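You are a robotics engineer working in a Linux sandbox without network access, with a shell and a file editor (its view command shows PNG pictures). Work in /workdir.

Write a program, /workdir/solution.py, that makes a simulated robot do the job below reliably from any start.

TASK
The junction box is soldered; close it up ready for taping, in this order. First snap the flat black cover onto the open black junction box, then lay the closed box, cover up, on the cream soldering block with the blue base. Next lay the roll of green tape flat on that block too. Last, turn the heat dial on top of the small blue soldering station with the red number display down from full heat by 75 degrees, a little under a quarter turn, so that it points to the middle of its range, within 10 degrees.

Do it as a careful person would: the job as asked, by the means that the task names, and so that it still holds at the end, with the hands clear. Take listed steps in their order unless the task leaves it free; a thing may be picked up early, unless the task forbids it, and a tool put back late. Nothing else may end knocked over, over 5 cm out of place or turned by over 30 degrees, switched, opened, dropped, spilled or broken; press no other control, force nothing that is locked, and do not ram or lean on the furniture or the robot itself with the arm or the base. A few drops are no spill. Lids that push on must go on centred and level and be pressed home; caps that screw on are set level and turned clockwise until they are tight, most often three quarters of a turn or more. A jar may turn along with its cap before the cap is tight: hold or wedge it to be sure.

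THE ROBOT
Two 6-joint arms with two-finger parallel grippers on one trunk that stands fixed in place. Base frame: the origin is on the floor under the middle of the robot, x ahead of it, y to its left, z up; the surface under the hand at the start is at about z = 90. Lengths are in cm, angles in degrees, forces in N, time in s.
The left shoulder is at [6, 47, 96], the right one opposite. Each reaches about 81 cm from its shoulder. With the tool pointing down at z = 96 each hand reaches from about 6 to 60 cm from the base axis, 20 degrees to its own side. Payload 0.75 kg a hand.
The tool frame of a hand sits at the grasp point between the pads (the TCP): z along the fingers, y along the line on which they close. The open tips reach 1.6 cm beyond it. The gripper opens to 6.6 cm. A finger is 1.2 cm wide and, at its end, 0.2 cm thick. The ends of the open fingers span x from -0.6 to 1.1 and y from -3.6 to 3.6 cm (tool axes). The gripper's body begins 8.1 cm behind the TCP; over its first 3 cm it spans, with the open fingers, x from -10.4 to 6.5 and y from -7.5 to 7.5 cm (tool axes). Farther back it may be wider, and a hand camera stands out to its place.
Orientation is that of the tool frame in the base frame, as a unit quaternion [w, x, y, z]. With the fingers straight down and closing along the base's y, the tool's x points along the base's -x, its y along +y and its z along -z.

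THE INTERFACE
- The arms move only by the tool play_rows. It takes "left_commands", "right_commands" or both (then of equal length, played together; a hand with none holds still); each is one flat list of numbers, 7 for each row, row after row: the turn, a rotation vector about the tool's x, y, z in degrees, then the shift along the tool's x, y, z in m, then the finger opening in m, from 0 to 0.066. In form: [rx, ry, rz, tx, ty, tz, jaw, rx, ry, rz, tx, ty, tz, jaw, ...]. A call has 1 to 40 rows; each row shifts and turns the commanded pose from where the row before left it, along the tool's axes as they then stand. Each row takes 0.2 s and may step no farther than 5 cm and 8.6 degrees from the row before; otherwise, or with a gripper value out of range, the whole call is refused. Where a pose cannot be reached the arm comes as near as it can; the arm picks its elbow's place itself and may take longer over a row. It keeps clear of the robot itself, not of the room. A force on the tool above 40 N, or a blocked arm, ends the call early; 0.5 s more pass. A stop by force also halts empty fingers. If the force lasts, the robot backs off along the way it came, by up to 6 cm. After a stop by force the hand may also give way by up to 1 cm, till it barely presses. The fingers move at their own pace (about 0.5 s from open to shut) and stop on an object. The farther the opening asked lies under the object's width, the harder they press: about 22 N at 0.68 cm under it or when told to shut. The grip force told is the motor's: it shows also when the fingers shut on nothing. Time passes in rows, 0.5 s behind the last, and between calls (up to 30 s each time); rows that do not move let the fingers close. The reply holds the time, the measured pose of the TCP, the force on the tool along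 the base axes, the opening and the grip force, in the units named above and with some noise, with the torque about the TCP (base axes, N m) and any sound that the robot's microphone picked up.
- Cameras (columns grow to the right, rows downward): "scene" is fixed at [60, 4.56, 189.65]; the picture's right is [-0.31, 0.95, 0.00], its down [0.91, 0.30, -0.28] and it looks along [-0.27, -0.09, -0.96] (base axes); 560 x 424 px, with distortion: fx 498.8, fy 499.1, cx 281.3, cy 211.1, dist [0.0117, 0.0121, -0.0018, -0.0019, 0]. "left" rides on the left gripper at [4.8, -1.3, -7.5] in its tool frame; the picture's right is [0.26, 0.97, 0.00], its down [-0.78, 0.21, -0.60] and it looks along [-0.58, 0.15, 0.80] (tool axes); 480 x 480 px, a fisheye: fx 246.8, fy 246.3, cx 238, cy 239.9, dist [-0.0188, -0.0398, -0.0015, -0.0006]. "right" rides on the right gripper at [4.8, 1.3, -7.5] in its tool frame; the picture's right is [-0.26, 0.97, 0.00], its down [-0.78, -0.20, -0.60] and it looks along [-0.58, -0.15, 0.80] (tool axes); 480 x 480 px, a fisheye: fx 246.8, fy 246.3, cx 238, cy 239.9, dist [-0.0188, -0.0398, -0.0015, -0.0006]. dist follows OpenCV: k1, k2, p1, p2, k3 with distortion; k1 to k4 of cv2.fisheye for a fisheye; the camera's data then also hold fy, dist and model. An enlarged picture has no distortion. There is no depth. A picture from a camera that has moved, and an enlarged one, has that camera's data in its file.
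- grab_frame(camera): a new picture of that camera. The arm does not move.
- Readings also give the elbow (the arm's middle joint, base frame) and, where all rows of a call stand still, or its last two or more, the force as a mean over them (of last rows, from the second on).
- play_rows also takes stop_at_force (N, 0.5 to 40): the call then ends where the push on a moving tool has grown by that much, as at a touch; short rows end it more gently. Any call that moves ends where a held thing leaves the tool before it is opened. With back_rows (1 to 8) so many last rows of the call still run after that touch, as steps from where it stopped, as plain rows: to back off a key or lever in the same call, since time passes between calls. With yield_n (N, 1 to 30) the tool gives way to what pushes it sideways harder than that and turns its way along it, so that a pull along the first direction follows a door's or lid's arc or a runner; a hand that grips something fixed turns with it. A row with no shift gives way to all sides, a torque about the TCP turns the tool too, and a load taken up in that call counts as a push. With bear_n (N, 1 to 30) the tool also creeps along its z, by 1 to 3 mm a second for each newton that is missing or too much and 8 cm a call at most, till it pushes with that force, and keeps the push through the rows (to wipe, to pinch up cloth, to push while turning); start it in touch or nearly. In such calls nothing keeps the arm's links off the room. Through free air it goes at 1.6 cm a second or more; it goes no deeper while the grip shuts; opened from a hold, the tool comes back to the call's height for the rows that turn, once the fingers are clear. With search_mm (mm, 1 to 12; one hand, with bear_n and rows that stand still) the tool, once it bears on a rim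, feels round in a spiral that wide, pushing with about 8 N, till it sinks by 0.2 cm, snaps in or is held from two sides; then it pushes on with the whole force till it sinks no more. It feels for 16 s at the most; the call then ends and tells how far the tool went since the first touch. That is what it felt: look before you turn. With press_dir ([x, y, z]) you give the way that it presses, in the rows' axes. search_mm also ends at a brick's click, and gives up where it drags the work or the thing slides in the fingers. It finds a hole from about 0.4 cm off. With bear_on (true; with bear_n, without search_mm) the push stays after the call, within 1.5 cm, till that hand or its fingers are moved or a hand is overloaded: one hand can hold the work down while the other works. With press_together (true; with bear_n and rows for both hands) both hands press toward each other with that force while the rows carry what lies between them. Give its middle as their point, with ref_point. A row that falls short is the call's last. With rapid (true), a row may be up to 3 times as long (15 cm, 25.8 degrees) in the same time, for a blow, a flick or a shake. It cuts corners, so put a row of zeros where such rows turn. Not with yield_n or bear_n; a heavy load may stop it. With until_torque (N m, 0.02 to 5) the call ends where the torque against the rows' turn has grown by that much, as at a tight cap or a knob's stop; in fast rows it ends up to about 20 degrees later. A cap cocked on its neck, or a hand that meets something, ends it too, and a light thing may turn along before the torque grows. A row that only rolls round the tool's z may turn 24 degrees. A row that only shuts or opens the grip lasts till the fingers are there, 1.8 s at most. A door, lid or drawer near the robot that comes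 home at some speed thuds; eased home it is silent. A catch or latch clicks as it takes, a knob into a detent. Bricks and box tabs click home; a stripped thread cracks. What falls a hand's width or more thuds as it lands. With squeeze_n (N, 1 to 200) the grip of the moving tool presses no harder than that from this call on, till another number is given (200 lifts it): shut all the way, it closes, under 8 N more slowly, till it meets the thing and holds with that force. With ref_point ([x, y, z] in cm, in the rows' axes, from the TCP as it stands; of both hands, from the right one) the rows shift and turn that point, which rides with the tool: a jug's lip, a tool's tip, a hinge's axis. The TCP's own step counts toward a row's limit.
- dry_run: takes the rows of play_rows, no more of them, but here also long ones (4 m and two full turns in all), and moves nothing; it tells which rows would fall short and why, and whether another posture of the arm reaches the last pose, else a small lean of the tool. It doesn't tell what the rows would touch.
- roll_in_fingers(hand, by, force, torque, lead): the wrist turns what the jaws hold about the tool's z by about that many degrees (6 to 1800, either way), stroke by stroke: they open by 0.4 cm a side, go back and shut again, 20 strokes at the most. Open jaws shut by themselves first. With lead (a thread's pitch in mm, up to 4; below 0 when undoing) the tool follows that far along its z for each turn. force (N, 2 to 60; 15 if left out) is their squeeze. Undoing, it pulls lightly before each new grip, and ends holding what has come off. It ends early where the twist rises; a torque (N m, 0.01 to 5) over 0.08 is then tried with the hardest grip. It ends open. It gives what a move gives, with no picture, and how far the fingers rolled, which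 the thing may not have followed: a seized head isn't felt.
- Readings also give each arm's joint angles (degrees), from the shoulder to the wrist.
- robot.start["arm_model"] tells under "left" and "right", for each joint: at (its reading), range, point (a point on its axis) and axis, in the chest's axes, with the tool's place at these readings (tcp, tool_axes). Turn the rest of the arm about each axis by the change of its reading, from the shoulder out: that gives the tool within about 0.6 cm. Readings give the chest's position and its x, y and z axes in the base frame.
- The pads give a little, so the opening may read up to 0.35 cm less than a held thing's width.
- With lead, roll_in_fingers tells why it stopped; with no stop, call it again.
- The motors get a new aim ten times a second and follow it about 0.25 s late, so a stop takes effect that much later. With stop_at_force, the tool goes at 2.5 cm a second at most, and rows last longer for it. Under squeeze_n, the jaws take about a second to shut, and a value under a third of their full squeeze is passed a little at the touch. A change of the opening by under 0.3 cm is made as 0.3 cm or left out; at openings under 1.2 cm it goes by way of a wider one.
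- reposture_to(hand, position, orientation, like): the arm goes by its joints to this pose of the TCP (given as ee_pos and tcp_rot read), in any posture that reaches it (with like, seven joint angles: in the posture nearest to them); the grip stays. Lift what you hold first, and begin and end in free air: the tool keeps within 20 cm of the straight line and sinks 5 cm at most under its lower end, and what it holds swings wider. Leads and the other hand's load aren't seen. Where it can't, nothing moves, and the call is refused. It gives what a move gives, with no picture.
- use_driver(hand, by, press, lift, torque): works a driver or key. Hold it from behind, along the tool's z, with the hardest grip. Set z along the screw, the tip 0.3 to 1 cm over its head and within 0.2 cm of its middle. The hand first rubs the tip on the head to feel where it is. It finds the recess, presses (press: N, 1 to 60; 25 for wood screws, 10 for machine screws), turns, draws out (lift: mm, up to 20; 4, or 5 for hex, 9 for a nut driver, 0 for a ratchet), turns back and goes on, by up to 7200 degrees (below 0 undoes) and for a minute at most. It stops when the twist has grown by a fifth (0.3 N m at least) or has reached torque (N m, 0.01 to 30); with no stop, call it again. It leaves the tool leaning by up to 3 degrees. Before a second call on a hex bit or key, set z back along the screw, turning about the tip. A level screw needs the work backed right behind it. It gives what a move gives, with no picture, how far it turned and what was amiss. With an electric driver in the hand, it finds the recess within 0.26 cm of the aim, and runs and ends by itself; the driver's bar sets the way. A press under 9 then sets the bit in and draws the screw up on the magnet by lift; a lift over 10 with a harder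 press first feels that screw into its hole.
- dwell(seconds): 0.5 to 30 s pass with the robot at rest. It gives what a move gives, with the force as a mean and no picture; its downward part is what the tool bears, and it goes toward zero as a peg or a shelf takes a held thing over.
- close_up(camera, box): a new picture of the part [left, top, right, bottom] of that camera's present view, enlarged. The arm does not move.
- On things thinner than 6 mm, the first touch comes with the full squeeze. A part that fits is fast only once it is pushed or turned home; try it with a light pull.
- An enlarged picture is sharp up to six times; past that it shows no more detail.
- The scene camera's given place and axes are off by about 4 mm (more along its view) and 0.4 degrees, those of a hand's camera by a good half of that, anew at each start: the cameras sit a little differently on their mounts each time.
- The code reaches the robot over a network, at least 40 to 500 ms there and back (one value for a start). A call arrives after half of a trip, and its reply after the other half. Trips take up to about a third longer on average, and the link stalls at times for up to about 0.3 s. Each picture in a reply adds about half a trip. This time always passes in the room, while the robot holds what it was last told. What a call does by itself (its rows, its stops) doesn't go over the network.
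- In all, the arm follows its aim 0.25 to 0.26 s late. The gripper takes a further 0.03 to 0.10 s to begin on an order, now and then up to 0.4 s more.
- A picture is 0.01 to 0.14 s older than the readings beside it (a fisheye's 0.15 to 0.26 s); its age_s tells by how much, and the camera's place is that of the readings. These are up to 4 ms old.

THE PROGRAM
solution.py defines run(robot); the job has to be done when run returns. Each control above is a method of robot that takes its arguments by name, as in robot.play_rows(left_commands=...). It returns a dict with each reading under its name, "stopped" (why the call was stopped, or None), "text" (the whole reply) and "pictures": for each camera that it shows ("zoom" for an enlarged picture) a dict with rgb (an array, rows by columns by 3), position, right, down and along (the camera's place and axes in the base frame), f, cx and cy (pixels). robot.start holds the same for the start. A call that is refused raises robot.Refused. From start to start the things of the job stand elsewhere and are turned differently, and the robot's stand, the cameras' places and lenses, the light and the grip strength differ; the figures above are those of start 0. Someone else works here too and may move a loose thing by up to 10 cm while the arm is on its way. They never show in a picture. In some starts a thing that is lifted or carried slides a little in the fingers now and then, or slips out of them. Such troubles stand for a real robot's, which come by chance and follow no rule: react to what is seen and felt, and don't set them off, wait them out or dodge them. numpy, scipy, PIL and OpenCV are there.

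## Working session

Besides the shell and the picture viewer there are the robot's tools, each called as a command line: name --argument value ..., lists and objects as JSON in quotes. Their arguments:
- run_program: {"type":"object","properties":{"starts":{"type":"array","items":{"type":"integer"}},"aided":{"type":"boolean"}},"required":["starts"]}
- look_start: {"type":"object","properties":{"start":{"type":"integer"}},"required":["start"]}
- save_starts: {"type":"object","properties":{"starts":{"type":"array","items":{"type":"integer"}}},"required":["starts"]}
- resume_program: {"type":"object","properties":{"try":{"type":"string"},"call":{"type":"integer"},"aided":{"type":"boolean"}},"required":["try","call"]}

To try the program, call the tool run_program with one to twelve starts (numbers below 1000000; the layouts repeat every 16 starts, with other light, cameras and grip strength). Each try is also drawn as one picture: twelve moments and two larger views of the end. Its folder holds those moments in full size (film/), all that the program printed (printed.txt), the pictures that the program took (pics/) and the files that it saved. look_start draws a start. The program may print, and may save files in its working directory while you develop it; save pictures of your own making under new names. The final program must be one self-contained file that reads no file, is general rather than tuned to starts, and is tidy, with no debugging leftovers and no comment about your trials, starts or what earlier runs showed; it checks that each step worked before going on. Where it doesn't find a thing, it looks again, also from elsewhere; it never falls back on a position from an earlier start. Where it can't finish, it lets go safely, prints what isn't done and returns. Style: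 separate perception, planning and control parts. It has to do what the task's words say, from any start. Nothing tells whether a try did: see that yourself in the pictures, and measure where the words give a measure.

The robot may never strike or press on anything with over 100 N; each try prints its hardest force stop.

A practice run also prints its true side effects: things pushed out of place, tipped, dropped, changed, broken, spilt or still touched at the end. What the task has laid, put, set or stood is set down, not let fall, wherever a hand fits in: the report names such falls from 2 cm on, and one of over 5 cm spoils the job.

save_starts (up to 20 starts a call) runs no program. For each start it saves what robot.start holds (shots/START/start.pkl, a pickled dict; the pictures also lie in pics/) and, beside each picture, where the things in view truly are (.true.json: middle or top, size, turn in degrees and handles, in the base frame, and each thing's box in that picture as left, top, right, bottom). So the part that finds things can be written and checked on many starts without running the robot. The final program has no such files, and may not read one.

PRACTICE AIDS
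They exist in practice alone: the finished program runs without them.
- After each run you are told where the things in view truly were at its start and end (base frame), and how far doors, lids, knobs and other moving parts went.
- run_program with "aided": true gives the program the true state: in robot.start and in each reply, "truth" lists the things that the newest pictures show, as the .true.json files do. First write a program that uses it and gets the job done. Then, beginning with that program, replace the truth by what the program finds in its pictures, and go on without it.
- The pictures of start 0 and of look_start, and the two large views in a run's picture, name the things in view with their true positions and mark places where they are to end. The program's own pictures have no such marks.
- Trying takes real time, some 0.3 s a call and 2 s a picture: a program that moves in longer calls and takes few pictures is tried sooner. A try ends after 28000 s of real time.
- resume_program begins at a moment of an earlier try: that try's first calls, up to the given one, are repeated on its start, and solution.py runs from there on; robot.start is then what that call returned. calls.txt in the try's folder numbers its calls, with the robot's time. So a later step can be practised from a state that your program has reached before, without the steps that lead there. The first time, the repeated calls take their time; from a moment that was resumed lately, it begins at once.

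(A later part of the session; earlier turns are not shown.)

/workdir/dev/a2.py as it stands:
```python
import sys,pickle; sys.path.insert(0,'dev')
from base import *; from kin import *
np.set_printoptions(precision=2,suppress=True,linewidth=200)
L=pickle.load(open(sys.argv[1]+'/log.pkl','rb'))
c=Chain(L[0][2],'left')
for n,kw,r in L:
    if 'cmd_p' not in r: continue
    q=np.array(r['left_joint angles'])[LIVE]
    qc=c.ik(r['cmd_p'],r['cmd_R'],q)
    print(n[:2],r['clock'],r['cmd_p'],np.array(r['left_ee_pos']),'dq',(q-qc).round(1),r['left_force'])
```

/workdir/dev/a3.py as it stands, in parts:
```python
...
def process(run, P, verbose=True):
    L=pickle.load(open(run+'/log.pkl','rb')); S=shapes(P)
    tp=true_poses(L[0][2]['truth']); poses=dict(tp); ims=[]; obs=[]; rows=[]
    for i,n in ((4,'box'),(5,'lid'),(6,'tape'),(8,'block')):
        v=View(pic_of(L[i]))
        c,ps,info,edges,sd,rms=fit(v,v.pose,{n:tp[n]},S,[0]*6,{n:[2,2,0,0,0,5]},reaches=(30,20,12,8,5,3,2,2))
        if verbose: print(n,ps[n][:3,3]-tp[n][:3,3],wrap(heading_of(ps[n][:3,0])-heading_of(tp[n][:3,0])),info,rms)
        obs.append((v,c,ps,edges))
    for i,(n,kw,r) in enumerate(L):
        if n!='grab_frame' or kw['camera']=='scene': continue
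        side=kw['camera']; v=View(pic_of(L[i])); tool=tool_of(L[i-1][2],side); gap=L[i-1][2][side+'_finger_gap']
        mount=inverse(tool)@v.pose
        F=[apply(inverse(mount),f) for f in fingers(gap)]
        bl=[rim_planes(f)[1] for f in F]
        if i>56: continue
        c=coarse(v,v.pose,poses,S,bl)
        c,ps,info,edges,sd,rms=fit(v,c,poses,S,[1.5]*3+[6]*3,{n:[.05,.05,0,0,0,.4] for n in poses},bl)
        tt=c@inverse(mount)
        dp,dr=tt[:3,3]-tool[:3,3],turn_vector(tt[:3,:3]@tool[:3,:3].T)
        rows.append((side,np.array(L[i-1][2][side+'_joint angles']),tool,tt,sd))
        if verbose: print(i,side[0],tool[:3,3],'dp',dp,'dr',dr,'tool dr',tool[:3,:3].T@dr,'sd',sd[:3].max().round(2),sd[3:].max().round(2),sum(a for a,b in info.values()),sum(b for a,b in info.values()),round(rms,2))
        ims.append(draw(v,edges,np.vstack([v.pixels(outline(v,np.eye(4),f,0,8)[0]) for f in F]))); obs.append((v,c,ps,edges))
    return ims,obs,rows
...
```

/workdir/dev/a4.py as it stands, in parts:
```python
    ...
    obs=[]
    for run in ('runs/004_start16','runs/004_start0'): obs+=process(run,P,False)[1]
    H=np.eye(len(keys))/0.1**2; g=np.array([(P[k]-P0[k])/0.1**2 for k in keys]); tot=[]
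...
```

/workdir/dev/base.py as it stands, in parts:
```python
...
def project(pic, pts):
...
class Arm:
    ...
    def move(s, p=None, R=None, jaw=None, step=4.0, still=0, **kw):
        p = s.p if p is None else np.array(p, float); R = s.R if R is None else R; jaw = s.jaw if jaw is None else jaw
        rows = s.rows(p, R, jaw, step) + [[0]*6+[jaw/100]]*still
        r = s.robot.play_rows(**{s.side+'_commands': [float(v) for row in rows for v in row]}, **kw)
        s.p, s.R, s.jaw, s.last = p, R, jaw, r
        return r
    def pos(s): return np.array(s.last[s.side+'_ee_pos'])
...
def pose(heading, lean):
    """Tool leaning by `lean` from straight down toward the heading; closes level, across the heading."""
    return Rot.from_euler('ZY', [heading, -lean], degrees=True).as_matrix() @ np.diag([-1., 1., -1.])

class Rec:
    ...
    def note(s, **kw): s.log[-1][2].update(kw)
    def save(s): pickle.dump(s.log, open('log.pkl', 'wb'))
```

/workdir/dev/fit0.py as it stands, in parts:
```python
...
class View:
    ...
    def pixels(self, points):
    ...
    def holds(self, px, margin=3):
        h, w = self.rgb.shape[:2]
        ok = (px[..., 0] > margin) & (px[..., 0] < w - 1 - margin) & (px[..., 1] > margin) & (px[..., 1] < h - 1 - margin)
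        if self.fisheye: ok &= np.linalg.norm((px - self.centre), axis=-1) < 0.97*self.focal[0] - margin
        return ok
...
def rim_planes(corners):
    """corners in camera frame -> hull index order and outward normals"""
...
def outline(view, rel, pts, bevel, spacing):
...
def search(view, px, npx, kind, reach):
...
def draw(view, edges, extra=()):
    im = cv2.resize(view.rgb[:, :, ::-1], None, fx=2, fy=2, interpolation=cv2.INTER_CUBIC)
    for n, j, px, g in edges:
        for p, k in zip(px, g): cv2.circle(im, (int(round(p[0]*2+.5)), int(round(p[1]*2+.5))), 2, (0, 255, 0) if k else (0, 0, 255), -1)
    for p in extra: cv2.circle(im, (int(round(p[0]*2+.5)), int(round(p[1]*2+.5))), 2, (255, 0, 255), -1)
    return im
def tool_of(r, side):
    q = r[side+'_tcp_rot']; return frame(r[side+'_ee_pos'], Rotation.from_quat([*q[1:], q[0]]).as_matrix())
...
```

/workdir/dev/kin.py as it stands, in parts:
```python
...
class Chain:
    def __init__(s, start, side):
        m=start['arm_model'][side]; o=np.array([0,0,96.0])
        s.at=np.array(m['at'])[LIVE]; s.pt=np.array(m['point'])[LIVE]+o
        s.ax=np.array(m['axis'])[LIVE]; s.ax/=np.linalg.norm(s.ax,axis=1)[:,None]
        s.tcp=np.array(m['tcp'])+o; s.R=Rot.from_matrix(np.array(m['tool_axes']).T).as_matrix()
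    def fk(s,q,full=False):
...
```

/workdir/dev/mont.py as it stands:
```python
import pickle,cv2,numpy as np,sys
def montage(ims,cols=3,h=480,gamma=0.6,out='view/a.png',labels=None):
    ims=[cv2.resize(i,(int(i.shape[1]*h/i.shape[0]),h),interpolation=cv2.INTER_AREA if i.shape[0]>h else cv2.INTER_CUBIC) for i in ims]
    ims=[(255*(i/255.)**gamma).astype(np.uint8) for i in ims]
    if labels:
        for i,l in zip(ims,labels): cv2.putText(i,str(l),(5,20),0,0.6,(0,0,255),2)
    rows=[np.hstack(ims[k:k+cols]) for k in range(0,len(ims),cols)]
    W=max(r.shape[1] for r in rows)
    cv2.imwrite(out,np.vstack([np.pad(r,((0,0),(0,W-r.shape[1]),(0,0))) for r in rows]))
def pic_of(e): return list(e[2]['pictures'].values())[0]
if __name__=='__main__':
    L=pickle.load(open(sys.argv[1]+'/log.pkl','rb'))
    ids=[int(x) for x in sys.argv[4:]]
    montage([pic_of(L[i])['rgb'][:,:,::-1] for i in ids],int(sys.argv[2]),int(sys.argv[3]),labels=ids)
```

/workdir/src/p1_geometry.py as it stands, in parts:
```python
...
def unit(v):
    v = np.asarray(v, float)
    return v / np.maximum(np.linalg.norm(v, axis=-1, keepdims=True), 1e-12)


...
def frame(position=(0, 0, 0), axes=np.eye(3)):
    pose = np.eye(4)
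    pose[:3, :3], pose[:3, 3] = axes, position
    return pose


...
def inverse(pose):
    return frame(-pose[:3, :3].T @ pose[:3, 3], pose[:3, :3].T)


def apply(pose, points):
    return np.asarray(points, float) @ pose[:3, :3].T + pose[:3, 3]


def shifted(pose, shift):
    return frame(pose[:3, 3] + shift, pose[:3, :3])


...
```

```bash
cd /workdir; python3 dev/a2.py runs/005_start32
```

```text
pl 6.1 [44.  6. 99.] [43.68  6.18 99.24] dq [ 0.1 -0.5  0.2  0.   0.7 -0. ] [-12.4, 12.0, -3.9]
pl 7.9 [41. 11. 99.] [41.02 10.85 97.91] dq [ 0.   1.5 -0.6  0.2  0.6 -0.2] [12.4, -13.6, 1.3]
pl 8.7 [41. 11. 99.] [40.98 10.9  97.91] dq [ 0.   1.4 -0.4  0.2  0.5 -0.2] [11.4, -13.2, 0.9]
pl 9.5 [41. 11. 99.] [40.99 10.92 97.9 ] dq [ 0.   1.4 -0.3  0.2  0.5 -0.2] [11.9, -13.6, 1.1]
pl 10.3 [41. 11. 99.] [40.98 10.94 97.91] dq [ 0.   1.3 -0.3  0.2  0.5 -0.2] [10.7, -12.6, -0.2]
pl 11.2 [41. 11. 99.] [40.98 10.95 97.91] dq [-0.1  1.3 -0.3  0.2  0.5 -0.2] [10.7, -12.9, 2.0]
pl 12.0 [41. 11. 99.] [40.98 10.96 97.92] dq [-0.1  1.3 -0.3  0.2  0.5 -0.2] [9.8, -11.5, -0.6]
dw 13.1 [41. 11. 99.] [40.98 10.97 97.93] dq [-0.1  1.3 -0.2  0.2  0.5 -0.2] [10.8, -10.2, 0.4]
dw 14.2 [41. 11. 99.] [40.95 10.94 97.95] dq [-0.1  1.2 -0.2  0.2  0.5 -0.2] [10.3, -9.5, -0.4]
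dw 15.4 [41. 11. 99.] [40.95 10.95 97.97] dq [-0.1  1.2 -0.2  0.2  0.4 -0.2] [8.8, -9.6, 0.6]
pl 17.2 [44.  6. 99.] [43.91  6.28 99.13] dq [-0.3 -0.6  0.6  0.4 -0.1 -0.5] [-12.1, 13.1, -5.3]
pl 21.8 [41. 11. 99.] [41.09 10.84 97.69] dq [-0.1  1.7 -0.4  0.3  0.2 -0.3] [12.1, -13.7, 2.2]
dw 22.9 [41. 11. 99.] [41.09 10.86 97.69] dq [-0.1  1.7 -0.4  0.3  0.2 -0.3] [12.7, -13.3, 0.8]
dw 24.1 [41. 11. 99.] [41.08 10.88 97.7 ] dq [-0.1  1.7 -0.3  0.3  0.2 -0.3] [10.9, -12.1, 1.2]
dw 25.2 [41. 11. 99.] [41.07 10.89 97.7 ] dq [-0.1  1.6 -0.3  0.3  0.2 -0.3] [10.5, -12.5, 0.5]
dw 26.4 [41. 11. 99.] [41.07 10.9  97.71] dq [-0.1  1.6 -0.3  0.3  0.2 -0.3] [9.7, -11.1, 0.1]
dw 32.0 [41. 11. 99.] [41.09 10.95 97.76] dq [-0.2  1.4 -0.1  0.3  0.1 -0.3] [8.8, -10.6, 0.0]
pl 33.8 [44.  6. 99.] [44.04  6.44 99.09] dq [-0.5 -0.7  0.9  0.5 -0.2 -0.7] [-12.1, 13.2, -5.0]
pl 37.6 [41. 11. 99.] [41.18 11.04 97.59] dq [-0.3  1.6 -0.1  0.4  0.1 -0.6] [11.6, -12.1, 1.3]
pl 41.4 [41. 11. 99.] [41.17 11.08 97.62] dq [-0.4  1.5 -0.   0.4 -0.  -0.6] [9.6, -9.9, -0.7]
pl 44.5 [41. 11. 93.] [41.22 11.08 93.73] dq [-0.4 -0.5 -0.6  0.3  0.6 -0.5] [1.9, -1.6, 5.5]
pl 45.3 [41.  11.  92.7] [41.32 10.98 93.38] dq [-0.4 -0.3 -0.7  0.3  0.6 -0.5] [1.3, -1.4, 5.6]
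pl 46.1 [41.  11.  92.4] [41.34 10.92 92.94] dq [-0.4 -0.2 -0.8  0.4  0.4 -0.7] [1.0, -1.4, 5.3]
pl 47.0 [41.  11.  92.1] [41.26 11.   92.68] dq [-0.4 -0.3 -0.6  0.4  0.5 -0.7] [1.8, -2.3, 5.4]
pl 47.8 [41.  11.  91.8] [41.28 11.01 92.36] dq [-0.4 -0.3 -0.5  0.4  0.4 -0.6] [1.0, -1.0, 6.0]
pl 48.6 [41.  11.  91.5] [41.19 11.07 92.07] dq [-0.4 -0.5 -0.2  0.4  0.3 -0.7] [0.5, -1.5, 6.1]
pl 49.4 [41.  11.  91.2] [41.23 11.06 91.81] dq [-0.4 -0.5 -0.4  0.4  0.4 -0.6] [0.9, -1.4, 6.5]
pl 50.2 [41.  11.  90.9] [41.24 11.02 91.61] dq [-0.4 -0.6 -0.5  0.5  0.5 -0.7] [1.4, -1.7, 9.7]
pl 51.1 [41.  11.  90.6] [41.26 11.02 91.6 ] dq [-0.4 -0.8 -0.5  0.4  0.7 -0.7] [1.8, -0.7, 14.8]
pl 51.9 [41.  11.  90.3] [41.25 11.02 91.59] dq [-0.4 -1.3 -0.5  0.5  0.6 -0.8] [-0.6, 1.1, 17.6]
pl 52.7 [41. 11. 90.] [41.29 10.99 91.6 ] dq [-0.4 -1.6 -0.6  0.5  0.8 -0.7] [-2.6, 2.8, 19.2]
pl 53.5 [41.  11.  89.7] [41.31 10.99 91.59] dq [-0.4 -1.9 -0.5  0.4  0.9 -0.7] [-3.5, 5.0, 22.4]
pl 54.4 [41.  11.  89.4] [41.35 10.95 91.59] dq [-0.4 -2.2 -0.7  0.5  1.  -0.8] [-6.3, 5.7, 25.2]
pl 55.2 [41.  11.  89.1] [41.39 10.91 91.57] dq [-0.4 -2.5 -0.7  0.5  1.  -0.8] [-5.4, 7.2, 28.3]
pl 56.0 [41.  11.  88.8] [41.46 10.86 91.59] dq [-0.4 -2.8 -0.8  0.5  1.1 -0.7] [-8.6, 8.4, 28.5]
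dw 57.6 [41.  11.  88.8] [41.47 10.85 91.59] dq [-0.4 -2.8 -0.8  0.5  1.  -0.7] [-9.2, 10.6, 28.4]
dw 60.3 [41.  11.  88.8] [41.47 10.85 91.59] dq [-0.4 -2.8 -0.7  0.6  0.9 -0.7] [-9.3, 10.6, 28.7]
pl 63.9 [41. 11. 96.] [40.83 11.3  94.45] dq [-0.3  1.3  0.6  0.5  0.  -0.7] [0.3, 0.6, -7.7]
```

```bash
cd /workdir; cat > dev/e5.py <<'EOF'
def run(robot):
    robot = Rec(robot)
    try: go(robot)
    finally: robot.save()
def go(robot):
    a = Arm(robot, 'left'); b = Arm(robot, 'right')
    sc = robot.start['pictures']['scene']
    def zoom(p, h=36):
        u, v = project(sc, p)[0]
        return robot.close_up(camera='scene', box=[max(0,int(u-h)), max(0,int(v-h)), min(560,int(u+h)), min(424,int(v+h))])
    def mv(*x, **k):
        a.move(*x, step=2, still=3, **k); robot.note(cmd_p=a.p.copy(), cmd_R=a.R.copy(), side='left')
        if a.last['stopped'] or any('out of reach' in k for k in a.last): raise Exception(a.last['text'])
    b.move([22, -40, 118])
    mv([38, 15, 115], pose(-45, 20))
    mv([42, 2, 118], pose(-110, 40))
    R = pose(-110, 86)
    mv([36, -4, 118], R, 3.0)
    zoom(a.pos() - 2*R[:, 2]); zoom(a.pos() - 6*R[:, 2], 90)
    robot.close_up(camera='left', box=[150, 110, 330, 290])
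    mv(None, R @ Rot.from_euler('z', 80, degrees=True).as_matrix(), 0)
    zoom(a.pos() - 2*R[:, 2]); zoom(a.pos() - 6*R[:, 2], 90)
    robot.close_up(camera='left', box=[150, 110, 330, 290])
    zoom([71.5, -15, 97], 55)
EOF
cat dev/base.py dev/e5.py > solution.py
```

```text
(no output)
```

run_program --starts '[17]' --aided true

```text
start 17: the program crashed; ended at 7 s after 3 calls; force stops 0; side effects: none; picture: runs/006_start17/film.png
truly, at the start (base frame, cm): middle junction box middle [40.3, 1.4, 90.8], turned -131.0 degrees; soldering block top [54.0, 14.0, 92.0], turned -92.0 degrees; insulating tape middle [39.9, 18.7, 90.9], turned -178.0 degrees; soldering heat dial middle [68.0, -15.0, 98.5], turned to 75.0 degrees (shut -75.0, open 75.0); flux dish middle [32.0, 20.0, 91.4], turned -90.0 degrees; middle junction box lid middle [32.0, 4.0, 90.3], turned -90.0 degrees; soldering iron cord middle [40.1, -17.2, 90.8]; soldering iron middle [48.7, -8.3, 95.0], turned -90.0 degrees; soldering iron stand middle [50.7, -8.5, 93.6], turned -90.0 degrees; soldering block middle [54.0, 14.0, 91.0], turned -92.0 degrees; soldering tip cleaner middle [54.5, -1.5, 92.1], turned -90.0 degrees; test button middle [60.5, 37.5, 105.6], slid to -0.0 (shut 0.0, open 0.5); grey bench drawer middle [40.2, 15.0, 73.9], slid to 0.0 (shut 0.0, open 36.0); cell tester power switch middle [60.5, 43.5, 105.7], turned to 8.0 degrees (shut 8.0, open -8.0)
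truly, at the end (base frame, cm): middle junction box middle [40.3, 1.4, 90.8], turned -131.0 degrees; soldering block top [54.0, 14.0, 92.0], turned -92.0 degrees; insulating tape middle [39.9, 18.7, 90.9], turned -178.0 degrees; soldering heat dial middle [68.0, -15.0, 98.5], turned to 75.0 degrees (shut -75.0, open 75.0); soldering iron middle [48.7, -8.3, 95.0], turned -90.0 degrees; middle junction box lid middle [32.0, 4.0, 90.3], turned -90.0 degrees; soldering tip cleaner middle [54.5, -1.5, 92.1], turned -90.0 degrees; soldering iron stand middle [50.7, -8.5, 93.6], turned -90.0 degrees; soldering block middle [54.0, 14.0, 91.0], turned -92.0 degrees; flux dish middle [32.0, 20.0, 91.4], turned -90.0 degrees; soldering iron cord middle [40.1, -17.2, 90.8]; test button middle [60.5, 37.5, 105.6], slid to -0.0 (shut 0.0, open 0.5); soldering station middle [71.5, -15.0, 95.1], turned -90.0 degrees
truly, parts that move: soldering heat dial turns from -75 (shut) to 75 (open) degrees: 75 at the start, 75 to 75 on the way, 75 at the end; test button slides from 0 (shut) to 5 (open) mm: -0 at the start, -0 to -0 on the way, -0 at the end; grey bench drawer slides from 0 (shut) to 360 (open) mm: 0 at the start, 0 to 0 on the way, 0 at the end; cell tester power switch turns from 8 (shut) to -8 (open) degrees: 8 at the start, 8 to 8 on the way, 8 at the end
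Traceback (most recent call last):
  File "solution.py", line 66, in run
    try: go(robot)
         ~~^^^^^^^
  File "solution.py", line 79, in go
    mv([42, 2, 118], pose(-110, 40))
    ~~^^^^^^^^^^^^^^^^^^^^^^^^^^^^^^
  File "solution.py", line 76, in mv
    if a.last['stopped'] or any('out of reach' in k for k in a.last): raise Exception(a.last['text'])
                                                                      ^^^^^^^^^^^^^^^^^^^^^^^^^^^^^^^
Exception: clock: 7.2
left_ee_pos: [41.1, 5.2, 117.45]
left_tcp_rot: [0.196, 0.692, 0.655, -0.232]
left_force: [-9.1, 6.9, -4.9]
left_moment: [-0.17, -0.19, 0.23]
left_finger_gap: 6.6
left_grasp_force: 0.1
left_joint angles: [39.8, 38.0, 0.0, 15.6, 29.7, 103.1, -40.5]
left_elbow: [23.79, 32.19, 116.0]
left hand out of reach, approached as far as the arm can: row 7 (row 7: the arm is stretched; short by 0.3 cm and 1.0 degrees)
right_ee_pos: [22.09, -40.1, 117.83]
right_tcp_rot: [-0.004, 0.001, 1.0, 0.001]
right_force: [5.7, 3.4, 6.6]
right_moment: [0.06, -0.32, -0.06]
right_finger_gap: 6.6
right_grasp_force: 0.0
right_joint angles: [22.9, -29.4, 0.0, 94.2, 0.3, 115.5, 23.1]
right_elbow: [-2.8, -50.69, 125.1]
left joints allow a turn about the tool's z of: [130.0, -210.0]
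chest position: [0.02, -0.0, 95.99]
chest axes: [[1.0, 0.0, 0.0], [0.0, 1.0, 0.0], [0.0, 0.0, 1.0]]
```

```bash
cd /workdir; cat > dev/a6.py <<'EOF'
from fit0 import *
L=pickle.load(open('runs/006_start17/log.pkl','rb'))
ims=[]
for i,(n,kw,r) in enumerate(L):
    if 'left_ee_pos' in r: tool=tool_of(r,'left'); gap=r['left_finger_gap']
    if n=='close_up':
        v=View(pic_of(L[i])); im=v.rgb[:,:,::-1].copy()
        c=apply(inverse(v.pose)@tool,[[0,0,0],[1,0,0],[0,1,0],[0,0,1]]); px=v.pixels(c).round().astype(int)
        for k,col in ((1,(0,0,255)),(2,(0,255,0)),(3,(255,0,0))): cv2.line(im,tuple(px[0]),tuple(px[k]),col,1)
        print(i,gap,v.focal[0]/c[0,2],unit(apply(inverse(tool),v.pose[:3,3])))
        ims.append(im)
montage(ims[:6],3,420)
EOF
python3 dev/a6.py
```

```text
Traceback (most recent call last):
  File "/workdir/dev/a6.py", line 12, in <module>
    montage(ims[:6],3,420)
    ~~~~~~~^^^^^^^^^^^^^^^
  File "/workdir/dev/mont.py", line 8, in montage
    W=max(r.shape[1] for r in rows)
ValueError: max() iterable argument is empty
```

View /workdir/view/a.png

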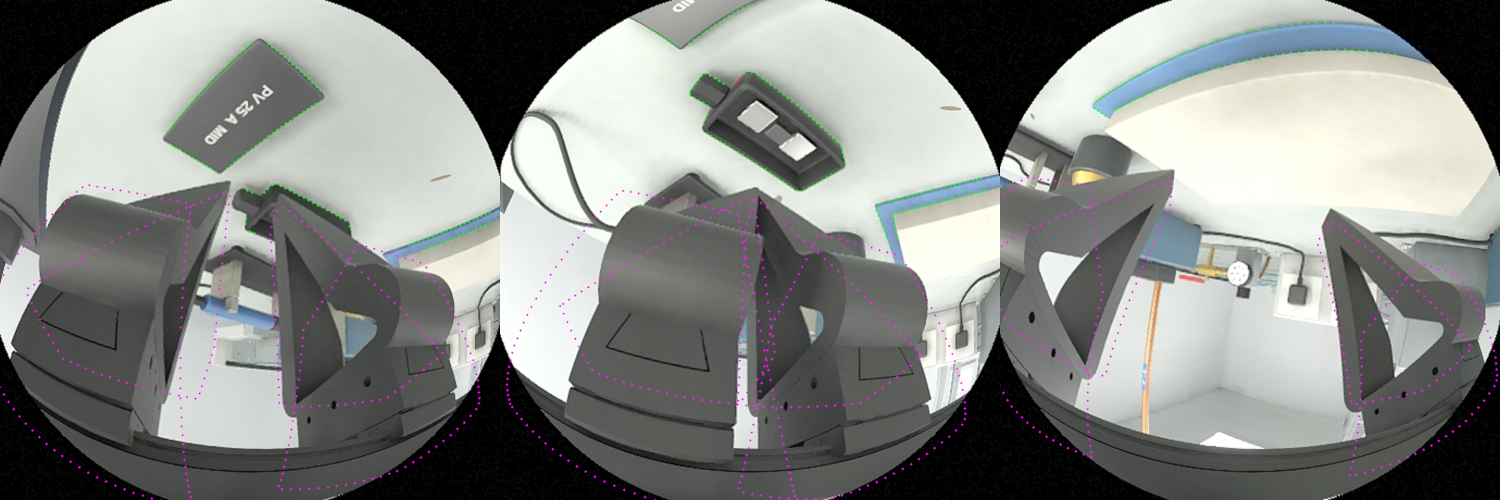

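```bash
cd /workdir; sed -i 's/mv(\[42, 2, 118\], pose(-110, 40))/mv([42, 18, 114], pose(-100, 40))/; s/mv(\[36, -4, 118\], R, 3.0)/mv([45, 8, 114], R, 3.0)/; s/pose(-110, 86)/pose(-100, 86)/' dev/e5.py; cat dev/base.py dev/e5.py > solution.py
```

```text
(no output)
```

run_program --starts '[17]' --aided true

```text
start 17: the program crashed; ended at 14 s after 8 calls; force stops 0; side effects: none; picture: runs/007_start17/film.png
truly, at the start (base frame, cm): middle junction box middle [40.3, 1.4, 90.8], turned -131.0 degrees; soldering block top [54.0, 14.0, 92.0], turned -92.0 degrees; insulating tape middle [39.9, 18.7, 90.9], turned -178.0 degrees; soldering heat dial middle [68.0, -15.0, 98.5], turned to 75.0 degrees (shut -75.0, open 75.0); flux dish middle [32.0, 20.0, 91.4], turned -90.0 degrees; middle junction box lid middle [32.0, 4.0, 90.3], turned -90.0 degrees; soldering iron cord middle [40.1, -17.2, 90.8]; soldering iron middle [48.7, -8.3, 95.0], turned -90.0 degrees; soldering iron stand middle [50.7, -8.5, 93.6], turned -90.0 degrees; soldering block middle [54.0, 14.0, 91.0], turned -92.0 degrees; soldering tip cleaner middle [54.5, -1.5, 92.1], turned -90.0 degrees; test button middle [60.5, 37.5, 105.6], slid to -0.0 (shut 0.0, open 0.5); grey bench drawer middle [40.2, 15.0, 73.9], slid to 0.0 (shut 0.0, open 36.0); cell tester power switch middle [60.5, 43.5, 105.7], turned to 8.0 degrees (shut 8.0, open -8.0)
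truly, at the end (base frame, cm): middle junction box middle [40.3, 1.4, 90.8], turned -131.0 degrees; soldering block top [54.0, 14.0, 92.0], turned -92.0 degrees; insulating tape middle [39.9, 18.7, 90.9], turned -178.0 degrees; soldering heat dial middle [68.0, -15.0, 98.5], turned to 75.0 degrees (shut -75.0, open 75.0); soldering block middle [54.0, 14.0, 91.0], turned -92.0 degrees; soldering iron middle [48.7, -8.3, 95.0], turned -90.0 degrees; soldering tip cleaner middle [54.5, -1.5, 92.1], turned -90.0 degrees; middle junction box lid middle [32.0, 4.0, 90.3], turned -90.0 degrees; soldering iron stand middle [50.7, -8.5, 93.6], turned -90.0 degrees; flux dish middle [32.0, 20.0, 91.4], turned -90.0 degrees; test button middle [60.5, 37.5, 105.6], slid to -0.0 (shut 0.0, open 0.5); soldering iron cord middle [40.1, -17.2, 90.8]; cell tester power switch middle [60.5, 43.5, 105.7], turned to 8.0 degrees (shut 8.0, open -8.0); soldering station middle [71.5, -15.0, 95.1], turned -90.0 degrees; grey bench drawer middle [40.2, 15.0, 73.9], slid to 0.0 (shut 0.0, open 36.0)
truly, parts that move: soldering heat dial turns from -75 (shut) to 75 (open) degrees: 75 at the start, 75 to 75 on the way, 75 at the end; test button slides from 0 (shut) to 5 (open) mm: -0 at the start, -0 to -0 on the way, -0 at the end; grey bench drawer slides from 0 (shut) to 360 (open) mm: 0 at the start, 0 to 0 on the way, 0 at the end; cell tester power switch turns from 8 (shut) to -8 (open) degrees: 8 at the start, 8 to 8 on the way, 8 at the end; cell tester drawer slides from 0 (shut) to 165 (open) mm: 0 at the start, 0 to 0 on the way, 0 at the end
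Traceback (most recent call last):
  File "solution.py", line 66, in run
    try: go(robot)
         ~~^^^^^^^
  File "solution.py", line 84, in go
    mv(None, R @ Rot.from_euler('z', 80, degrees=True).as_matrix(), 0)
    ~~^^^^^^^^^^^^^^^^^^^^^^^^^^^^^^^^^^^^^^^^^^^^^^^^^^^^^^^^^^^^^^^^
  File "solution.py", line 76, in mv
    if a.last['stopped'] or any('out of reach' in k for k in a.last): raise Exception(a.last['text'])
                                                                      ^^^^^^^^^^^^^^^^^^^^^^^^^^^^^^^
Exception: clock: 13.9
left_ee_pos: [45.06, 8.11, 114.18]
left_tcp_rot: [0.666, 0.731, 0.034, -0.148]
left_force: [-6.7, 3.4, 0.1]
left_moment: [-0.13, 0.1, -0.13]
left_finger_gap: 0.0
left_grasp_force: 19.6
left_joint angles: [24.4, 22.9, 0.0, 78.1, 88.7, 74.9, -175.2]
left_elbow: [21.6, 39.9, 121.28]
left hand out of reach, approached as far as the arm can: row 11 (row 11: joint 6 at its end (1 is at the shoulder); short by 0.1 cm and 5.0 degrees)
right_ee_pos: [22.04, -40.18, 117.85]
right_tcp_rot: [-0.004, 0.001, 1.0, 0.001]
right_force: [3.4, 2.4, 2.5]
right_moment: [0.01, -0.26, -0.04]
right_finger_gap: 6.6
right_grasp_force: 0.1
right_joint angles: [22.7, -29.4, 0.0, 94.3, 0.3, 115.7, 23.0]
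right_elbow: [-2.79, -50.7, 125.08]
left joints allow a turn about the tool's z of: [0.0, -350.0]
chest position: [0.02, -0.0, 95.99]
chest axes: [[1.0, 0.0, 0.0], [0.0, 1.0, 0.0], [0.0, 0.0, 1.0]]
```

```bash
cd /workdir; sed -i 's/006_start17/007_start17/' dev/a6.py; python3 dev/a6.py
```

```text
5 3.0 28.606467002210795 [-1.    0.01  0.04]
6 3.0 11.43635020908659 [-1.    0.01  0.04]
7 3.0 62.00566142688865 [ 0.53 -0.15 -0.84]
```

```bash
cd /workdir; sed -i "s/from_euler('z', 80/from_euler('z', -90/" dev/e5.py; cat dev/base.py dev/e5.py > solution.py
```

```text
(no output)
```

run_program --starts '[17]' --aided true

```text
start 17: the program ran to its end; ended at 16 s after 12 calls; force stops 0; side effects: none; picture: runs/008_start17/film.png
truly, at the start (base frame, cm): middle junction box middle [40.3, 1.4, 90.8], turned -131.0 degrees; soldering block top [54.0, 14.0, 92.0], turned -92.0 degrees; insulating tape middle [39.9, 18.7, 90.9], turned -178.0 degrees; soldering heat dial middle [68.0, -15.0, 98.5], turned to 75.0 degrees (shut -75.0, open 75.0); flux dish middle [32.0, 20.0, 91.4], turned -90.0 degrees; middle junction box lid middle [32.0, 4.0, 90.3], turned -90.0 degrees; soldering iron cord middle [40.1, -17.2, 90.8]; soldering iron middle [48.7, -8.3, 95.0], turned -90.0 degrees; soldering iron stand middle [50.7, -8.5, 93.6], turned -90.0 degrees; soldering block middle [54.0, 14.0, 91.0], turned -92.0 degrees; soldering tip cleaner middle [54.5, -1.5, 92.1], turned -90.0 degrees; test button middle [60.5, 37.5, 105.6], slid to -0.0 (shut 0.0, open 0.5); grey bench drawer middle [40.2, 15.0, 73.9], slid to 0.0 (shut 0.0, open 36.0); cell tester power switch middle [60.5, 43.5, 105.7], turned to 8.0 degrees (shut 8.0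, open -8.0)
truly, at the end (base frame, cm): middle junction box middle [40.3, 1.4, 90.8], turned -131.0 degrees; soldering block top [54.0, 14.0, 92.0], turned -92.0 degrees; insulating tape middle [39.9, 18.7, 90.9], turned -178.0 degrees; soldering heat dial middle [68.0, -15.0, 98.5], turned to 75.0 degrees (shut -75.0, open 75.0); soldering block middle [54.0, 14.0, 91.0], turned -92.0 degrees; soldering iron middle [48.7, -8.3, 95.0], turned -90.0 degrees; soldering tip cleaner middle [54.5, -1.5, 92.1], turned -90.0 degrees; middle junction box lid middle [32.0, 4.0, 90.3], turned -90.0 degrees; soldering iron stand middle [50.7, -8.5, 93.6], turned -90.0 degrees; flux dish middle [32.0, 20.0, 91.4], turned -90.0 degrees; test button middle [60.5, 37.5, 105.6], slid to -0.0 (shut 0.0, open 0.5); soldering iron cord middle [40.1, -17.2, 90.8]; cell tester power switch middle [60.5, 43.5, 105.7], turned to 8.0 degrees (shut 8.0, open -8.0); soldering station middle [71.5, -15.0, 95.1], turned -90.0 degrees; grey bench drawer middle [40.2, 15.0, 73.9], slid to 0.0 (shut 0.0, open 36.0)
truly, parts that move: soldering heat dial turns from -75 (shut) to 75 (open) degrees: 75 at the start, 75 to 75 on the way, 75 at the end; test button slides from 0 (shut) to 5 (open) mm: -0 at the start, -0 to -0 on the way, -0 at the end; grey bench drawer slides from 0 (shut) to 360 (open) mm: 0 at the start, 0 to 0 on the way, 0 at the end; cell tester power switch turns from 8 (shut) to -8 (open) degrees: 8 at the start, 8 to 8 on the way, 8 at the end; cell tester drawer slides from 0 (shut) to 165 (open) mm: 0 at the start, 0 to 0 on the way, 0 at the end
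```

```bash
cd /workdir; sed -i 's/007_start17/008_start17/' dev/a6.py; python3 dev/a6.py
```

```text
5 3.0 28.58604566108433 [-1.    0.01  0.04]
6 3.0 11.441177424011656 [-1.    0.01  0.04]
7 3.0 61.91873361268723 [ 0.53 -0.15 -0.84]
9 0.0 28.519948385732288 [-0.01 -1.    0.04]
10 0.0 11.414722885195326 [-0.01 -1.    0.04]
11 0.0 61.32183184224221 [ 0.54 -0.14 -0.83]
12 0.0 18.80926388626142 [-0.01 -1.    0.04]
```

View /workdir/view/a.png

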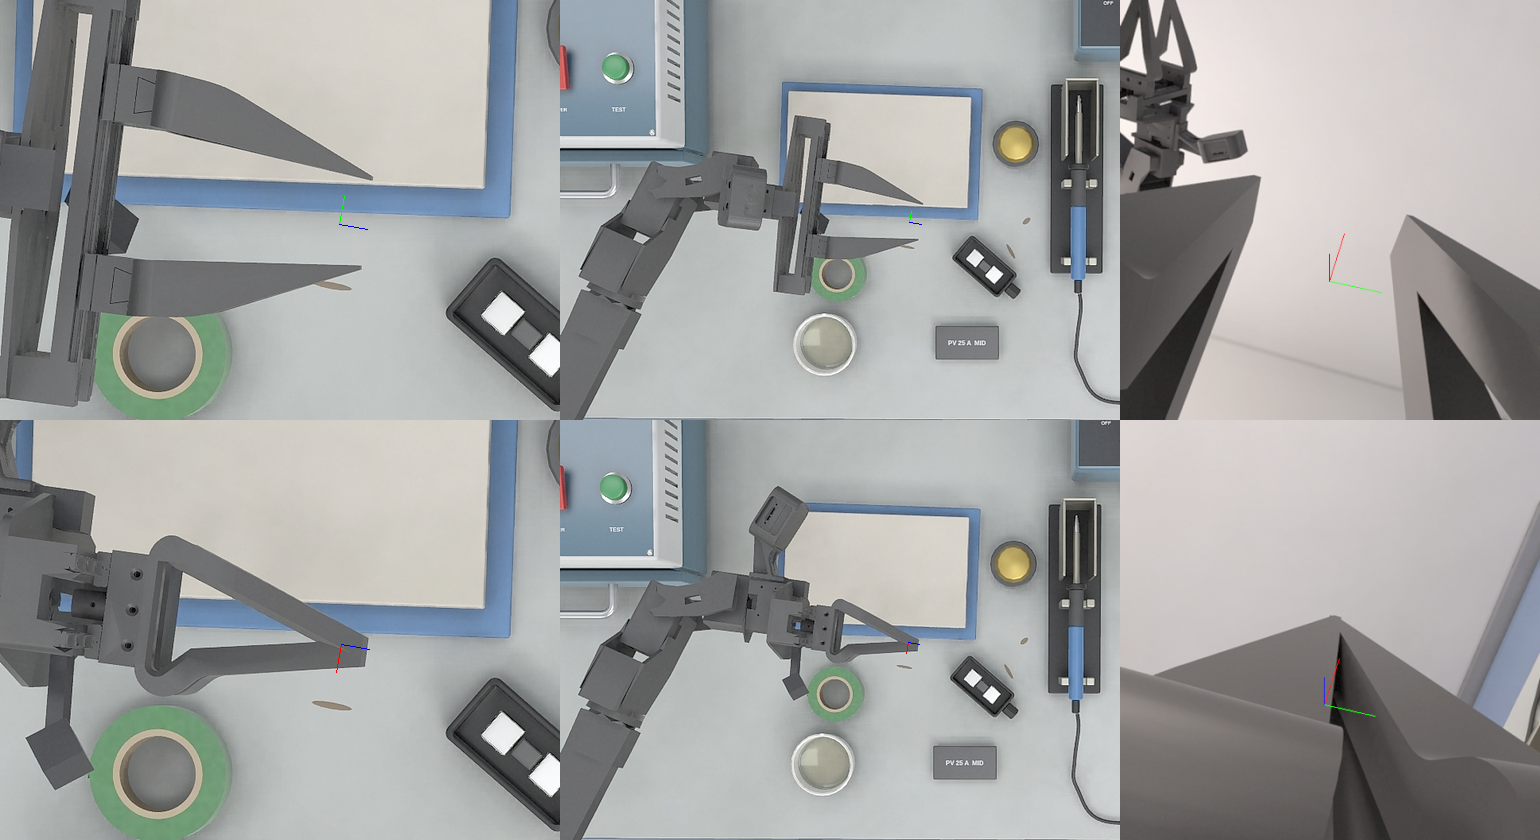

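```bash
cd /workdir; cat > dev/a7.py <<'EOF'
from fit0 import *
from scipy.optimize import least_squares
def tip(F,gap,s):
    return np.array([[x,s*(gap/2+y),z] for z,xs,ys in [(F[0],(F[1],F[2]),(F[3],F[4])),(-1.4,(F[5],F[6]),(F[7],F[8]))] for x in xs for y in ys])
F0=np.array([1.6,-.6,.6,0,.2,-1.4,1.4,.4,1.4]); F=F0.copy()
data=[]
def mount_of(st,side):
    m=st['arm_model'][side]; return inverse(frame(np.array(m['tcp'])+[0,0,96],Rotation.from_matrix(np.array(m['tool_axes']).T).as_matrix()))@View(st['pictures'][side]).pose
for i in range(20):
    st=pickle.load(open(f'shots/{i}/start.pkl','rb'))
    for side in ('left','right'): data.append(((i,side),View(st['pictures'][side]),mount_of(st,side),6.6))
for run,i in (('runs/004_start0',0),('runs/004_start16',16),('runs/008_start17',17)):
    L=pickle.load(open(run+'/log.pkl','rb'))
    for k,(n,kw,r) in enumerate(L):
        if 'left_finger_gap' in r: last=r
        if n in('grab_frame','close_up') and kw['camera']!='scene' and 1<last[kw['camera']+'_finger_gap']<6:
            data.append(((i,kw['camera']),View(pic_of(L[k])),mount_of(L[0][2],kw['camera']),last[kw['camera']+'_finger_gap']))
print([d[3] for d in data[40:]]); print(data[0][2],data[2][2],data[1][2],sep='\n')
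keys=sorted({d[0] for d in data}); X=np.zeros((len(keys),3))
def unproj(v,px):
    x=np.c_[(px-v.centre)/v.focal,np.ones(len(px))]
    if v.fisheye:
        td=np.linalg.norm(x[:,:2],axis=1); t=np.linspace(0,1.35,500); t=np.interp(td,t*np.polyval([*v.dist[::-1],1],t*t),t)
        return np.c_[x[:,:2]/td[:,None]*np.sin(t)[:,None],np.cos(t)]
    return unit(x)
for reach in (12,8,5,3,2):
    obs=[];ims=[]
    for key,v,m,gap in data:
        k=keys.index(key); rel=inverse(shifted(m,X[k])); ed=[]
        for s in (1,-1):
            P,N,_=outline(v,rel,tip(F,gap,s),0,4 if v.fisheye else 8); ok=apply(inverse(rel),P)[:,2]>-0.9
            px=v.pixels(P); ok&=v.holds(px); npx=unit(v.pixels(P+0.01*N)-px)[ok]; px=px[ok]
            off,st=search(v,px,npx,'dark',reach*(1 if v.fisheye else 2)); e=px+npx*off[:,None]
            if (st>0.2).any(): obs.append((k,m,gap,s,unproj(v,e[st>0.2])))
            ed.append((0,0,px,st>0.2))
        ims.append(draw(v,ed)[260:660,200:760])
    def res(z):
        F=z[:9]; X=z[9:].reshape(-1,3)
        return np.concatenate([(r@rim_planes(apply(inverse(shifted(m,X[k])),tip(F,gap,s)))[1].T).max(1)*247/0.5 for k,m,gap,s,r in obs]+[X.ravel()/0.15,(F-F0)/0.2])
    sol=least_squares(res,np.r_[F,X.ravel()],loss='soft_l1',max_nfev=6,diff_step=None); F=sol.x[:9]; X=sol.x[9:].reshape(-1,3)
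    print(F,np.median(np.abs(sol.fun))*.5,X.mean(0),X.std(0))
print(X[::2].mean(0),X[1::2].mean(0)); print(X[:2],X[32:34])
montage([ims[k] for k in (0,3,5,41,42,44)],3,300)
EOF
time python3 dev/a7.py
```

```text
[5.0, 4.0, 2.01, 5.0, 2.01, 4.99, 4.0, 2.0, 4.99, 2.0, 3.0]
[[ 0.26 -0.78 -0.58  4.83]
 [ 0.97  0.2   0.15 -1.32]
 [-0.   -0.6   0.8  -7.55]
 [ 0.    0.    0.    1.  ]]
[[ 0.26 -0.77 -0.58  4.74]
 [ 0.97  0.21  0.15 -1.19]
 [ 0.   -0.6   0.8  -7.54]
 [ 0.    0.    0.    1.  ]]
[[-0.26 -0.78 -0.58  4.8 ]
 [ 0.97 -0.21 -0.15  1.29]
 [-0.   -0.6   0.8  -7.57]
 [ 0.    0.    0.    1.  ]]
[ 1.71 -0.29  0.74  0.07  0.22 -1.38  1.42  0.39  1.41] 0.8375560123746679 [-0.01 -0.   -0.  ] [0.11 0.08 0.03]
[ 1.64 -0.16  0.78  0.02  0.27 -1.32  1.44  0.35  1.5 ] 0.37402283039126594 [-0.02  0.01 -0.  ] [0.16 0.13 0.07]
[ 1.58 -0.14  0.82 -0.    0.19 -1.28  1.4   0.32  1.55] 0.17969783520284302 [-0.02  0.01  0.  ] [0.17 0.14 0.15]
[ 1.57 -0.14  0.83 -0.    0.18 -1.25  1.4   0.31  1.57] 0.15039561084568798 [-0.02  0.01 -0.  ] [0.18 0.14 0.19]
[ 1.57 -0.12  0.84 -0.    0.18 -1.22  1.42  0.31  1.55] 0.14192940831126163 [ 0.    0.01 -0.01] [0.18 0.14 0.18]
[0.02 0.01 0.02] [-0.01  0.01 -0.03]
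[[-0.26  0.03 -0.28]
 [-0.03 -0.13  0.15]] [[ 0.32  0.14 -0.07]
 [ 0.27  0.15 -0.43]]
real	0m57.424s
user	0m59.050s
sys	0m0.592s
```

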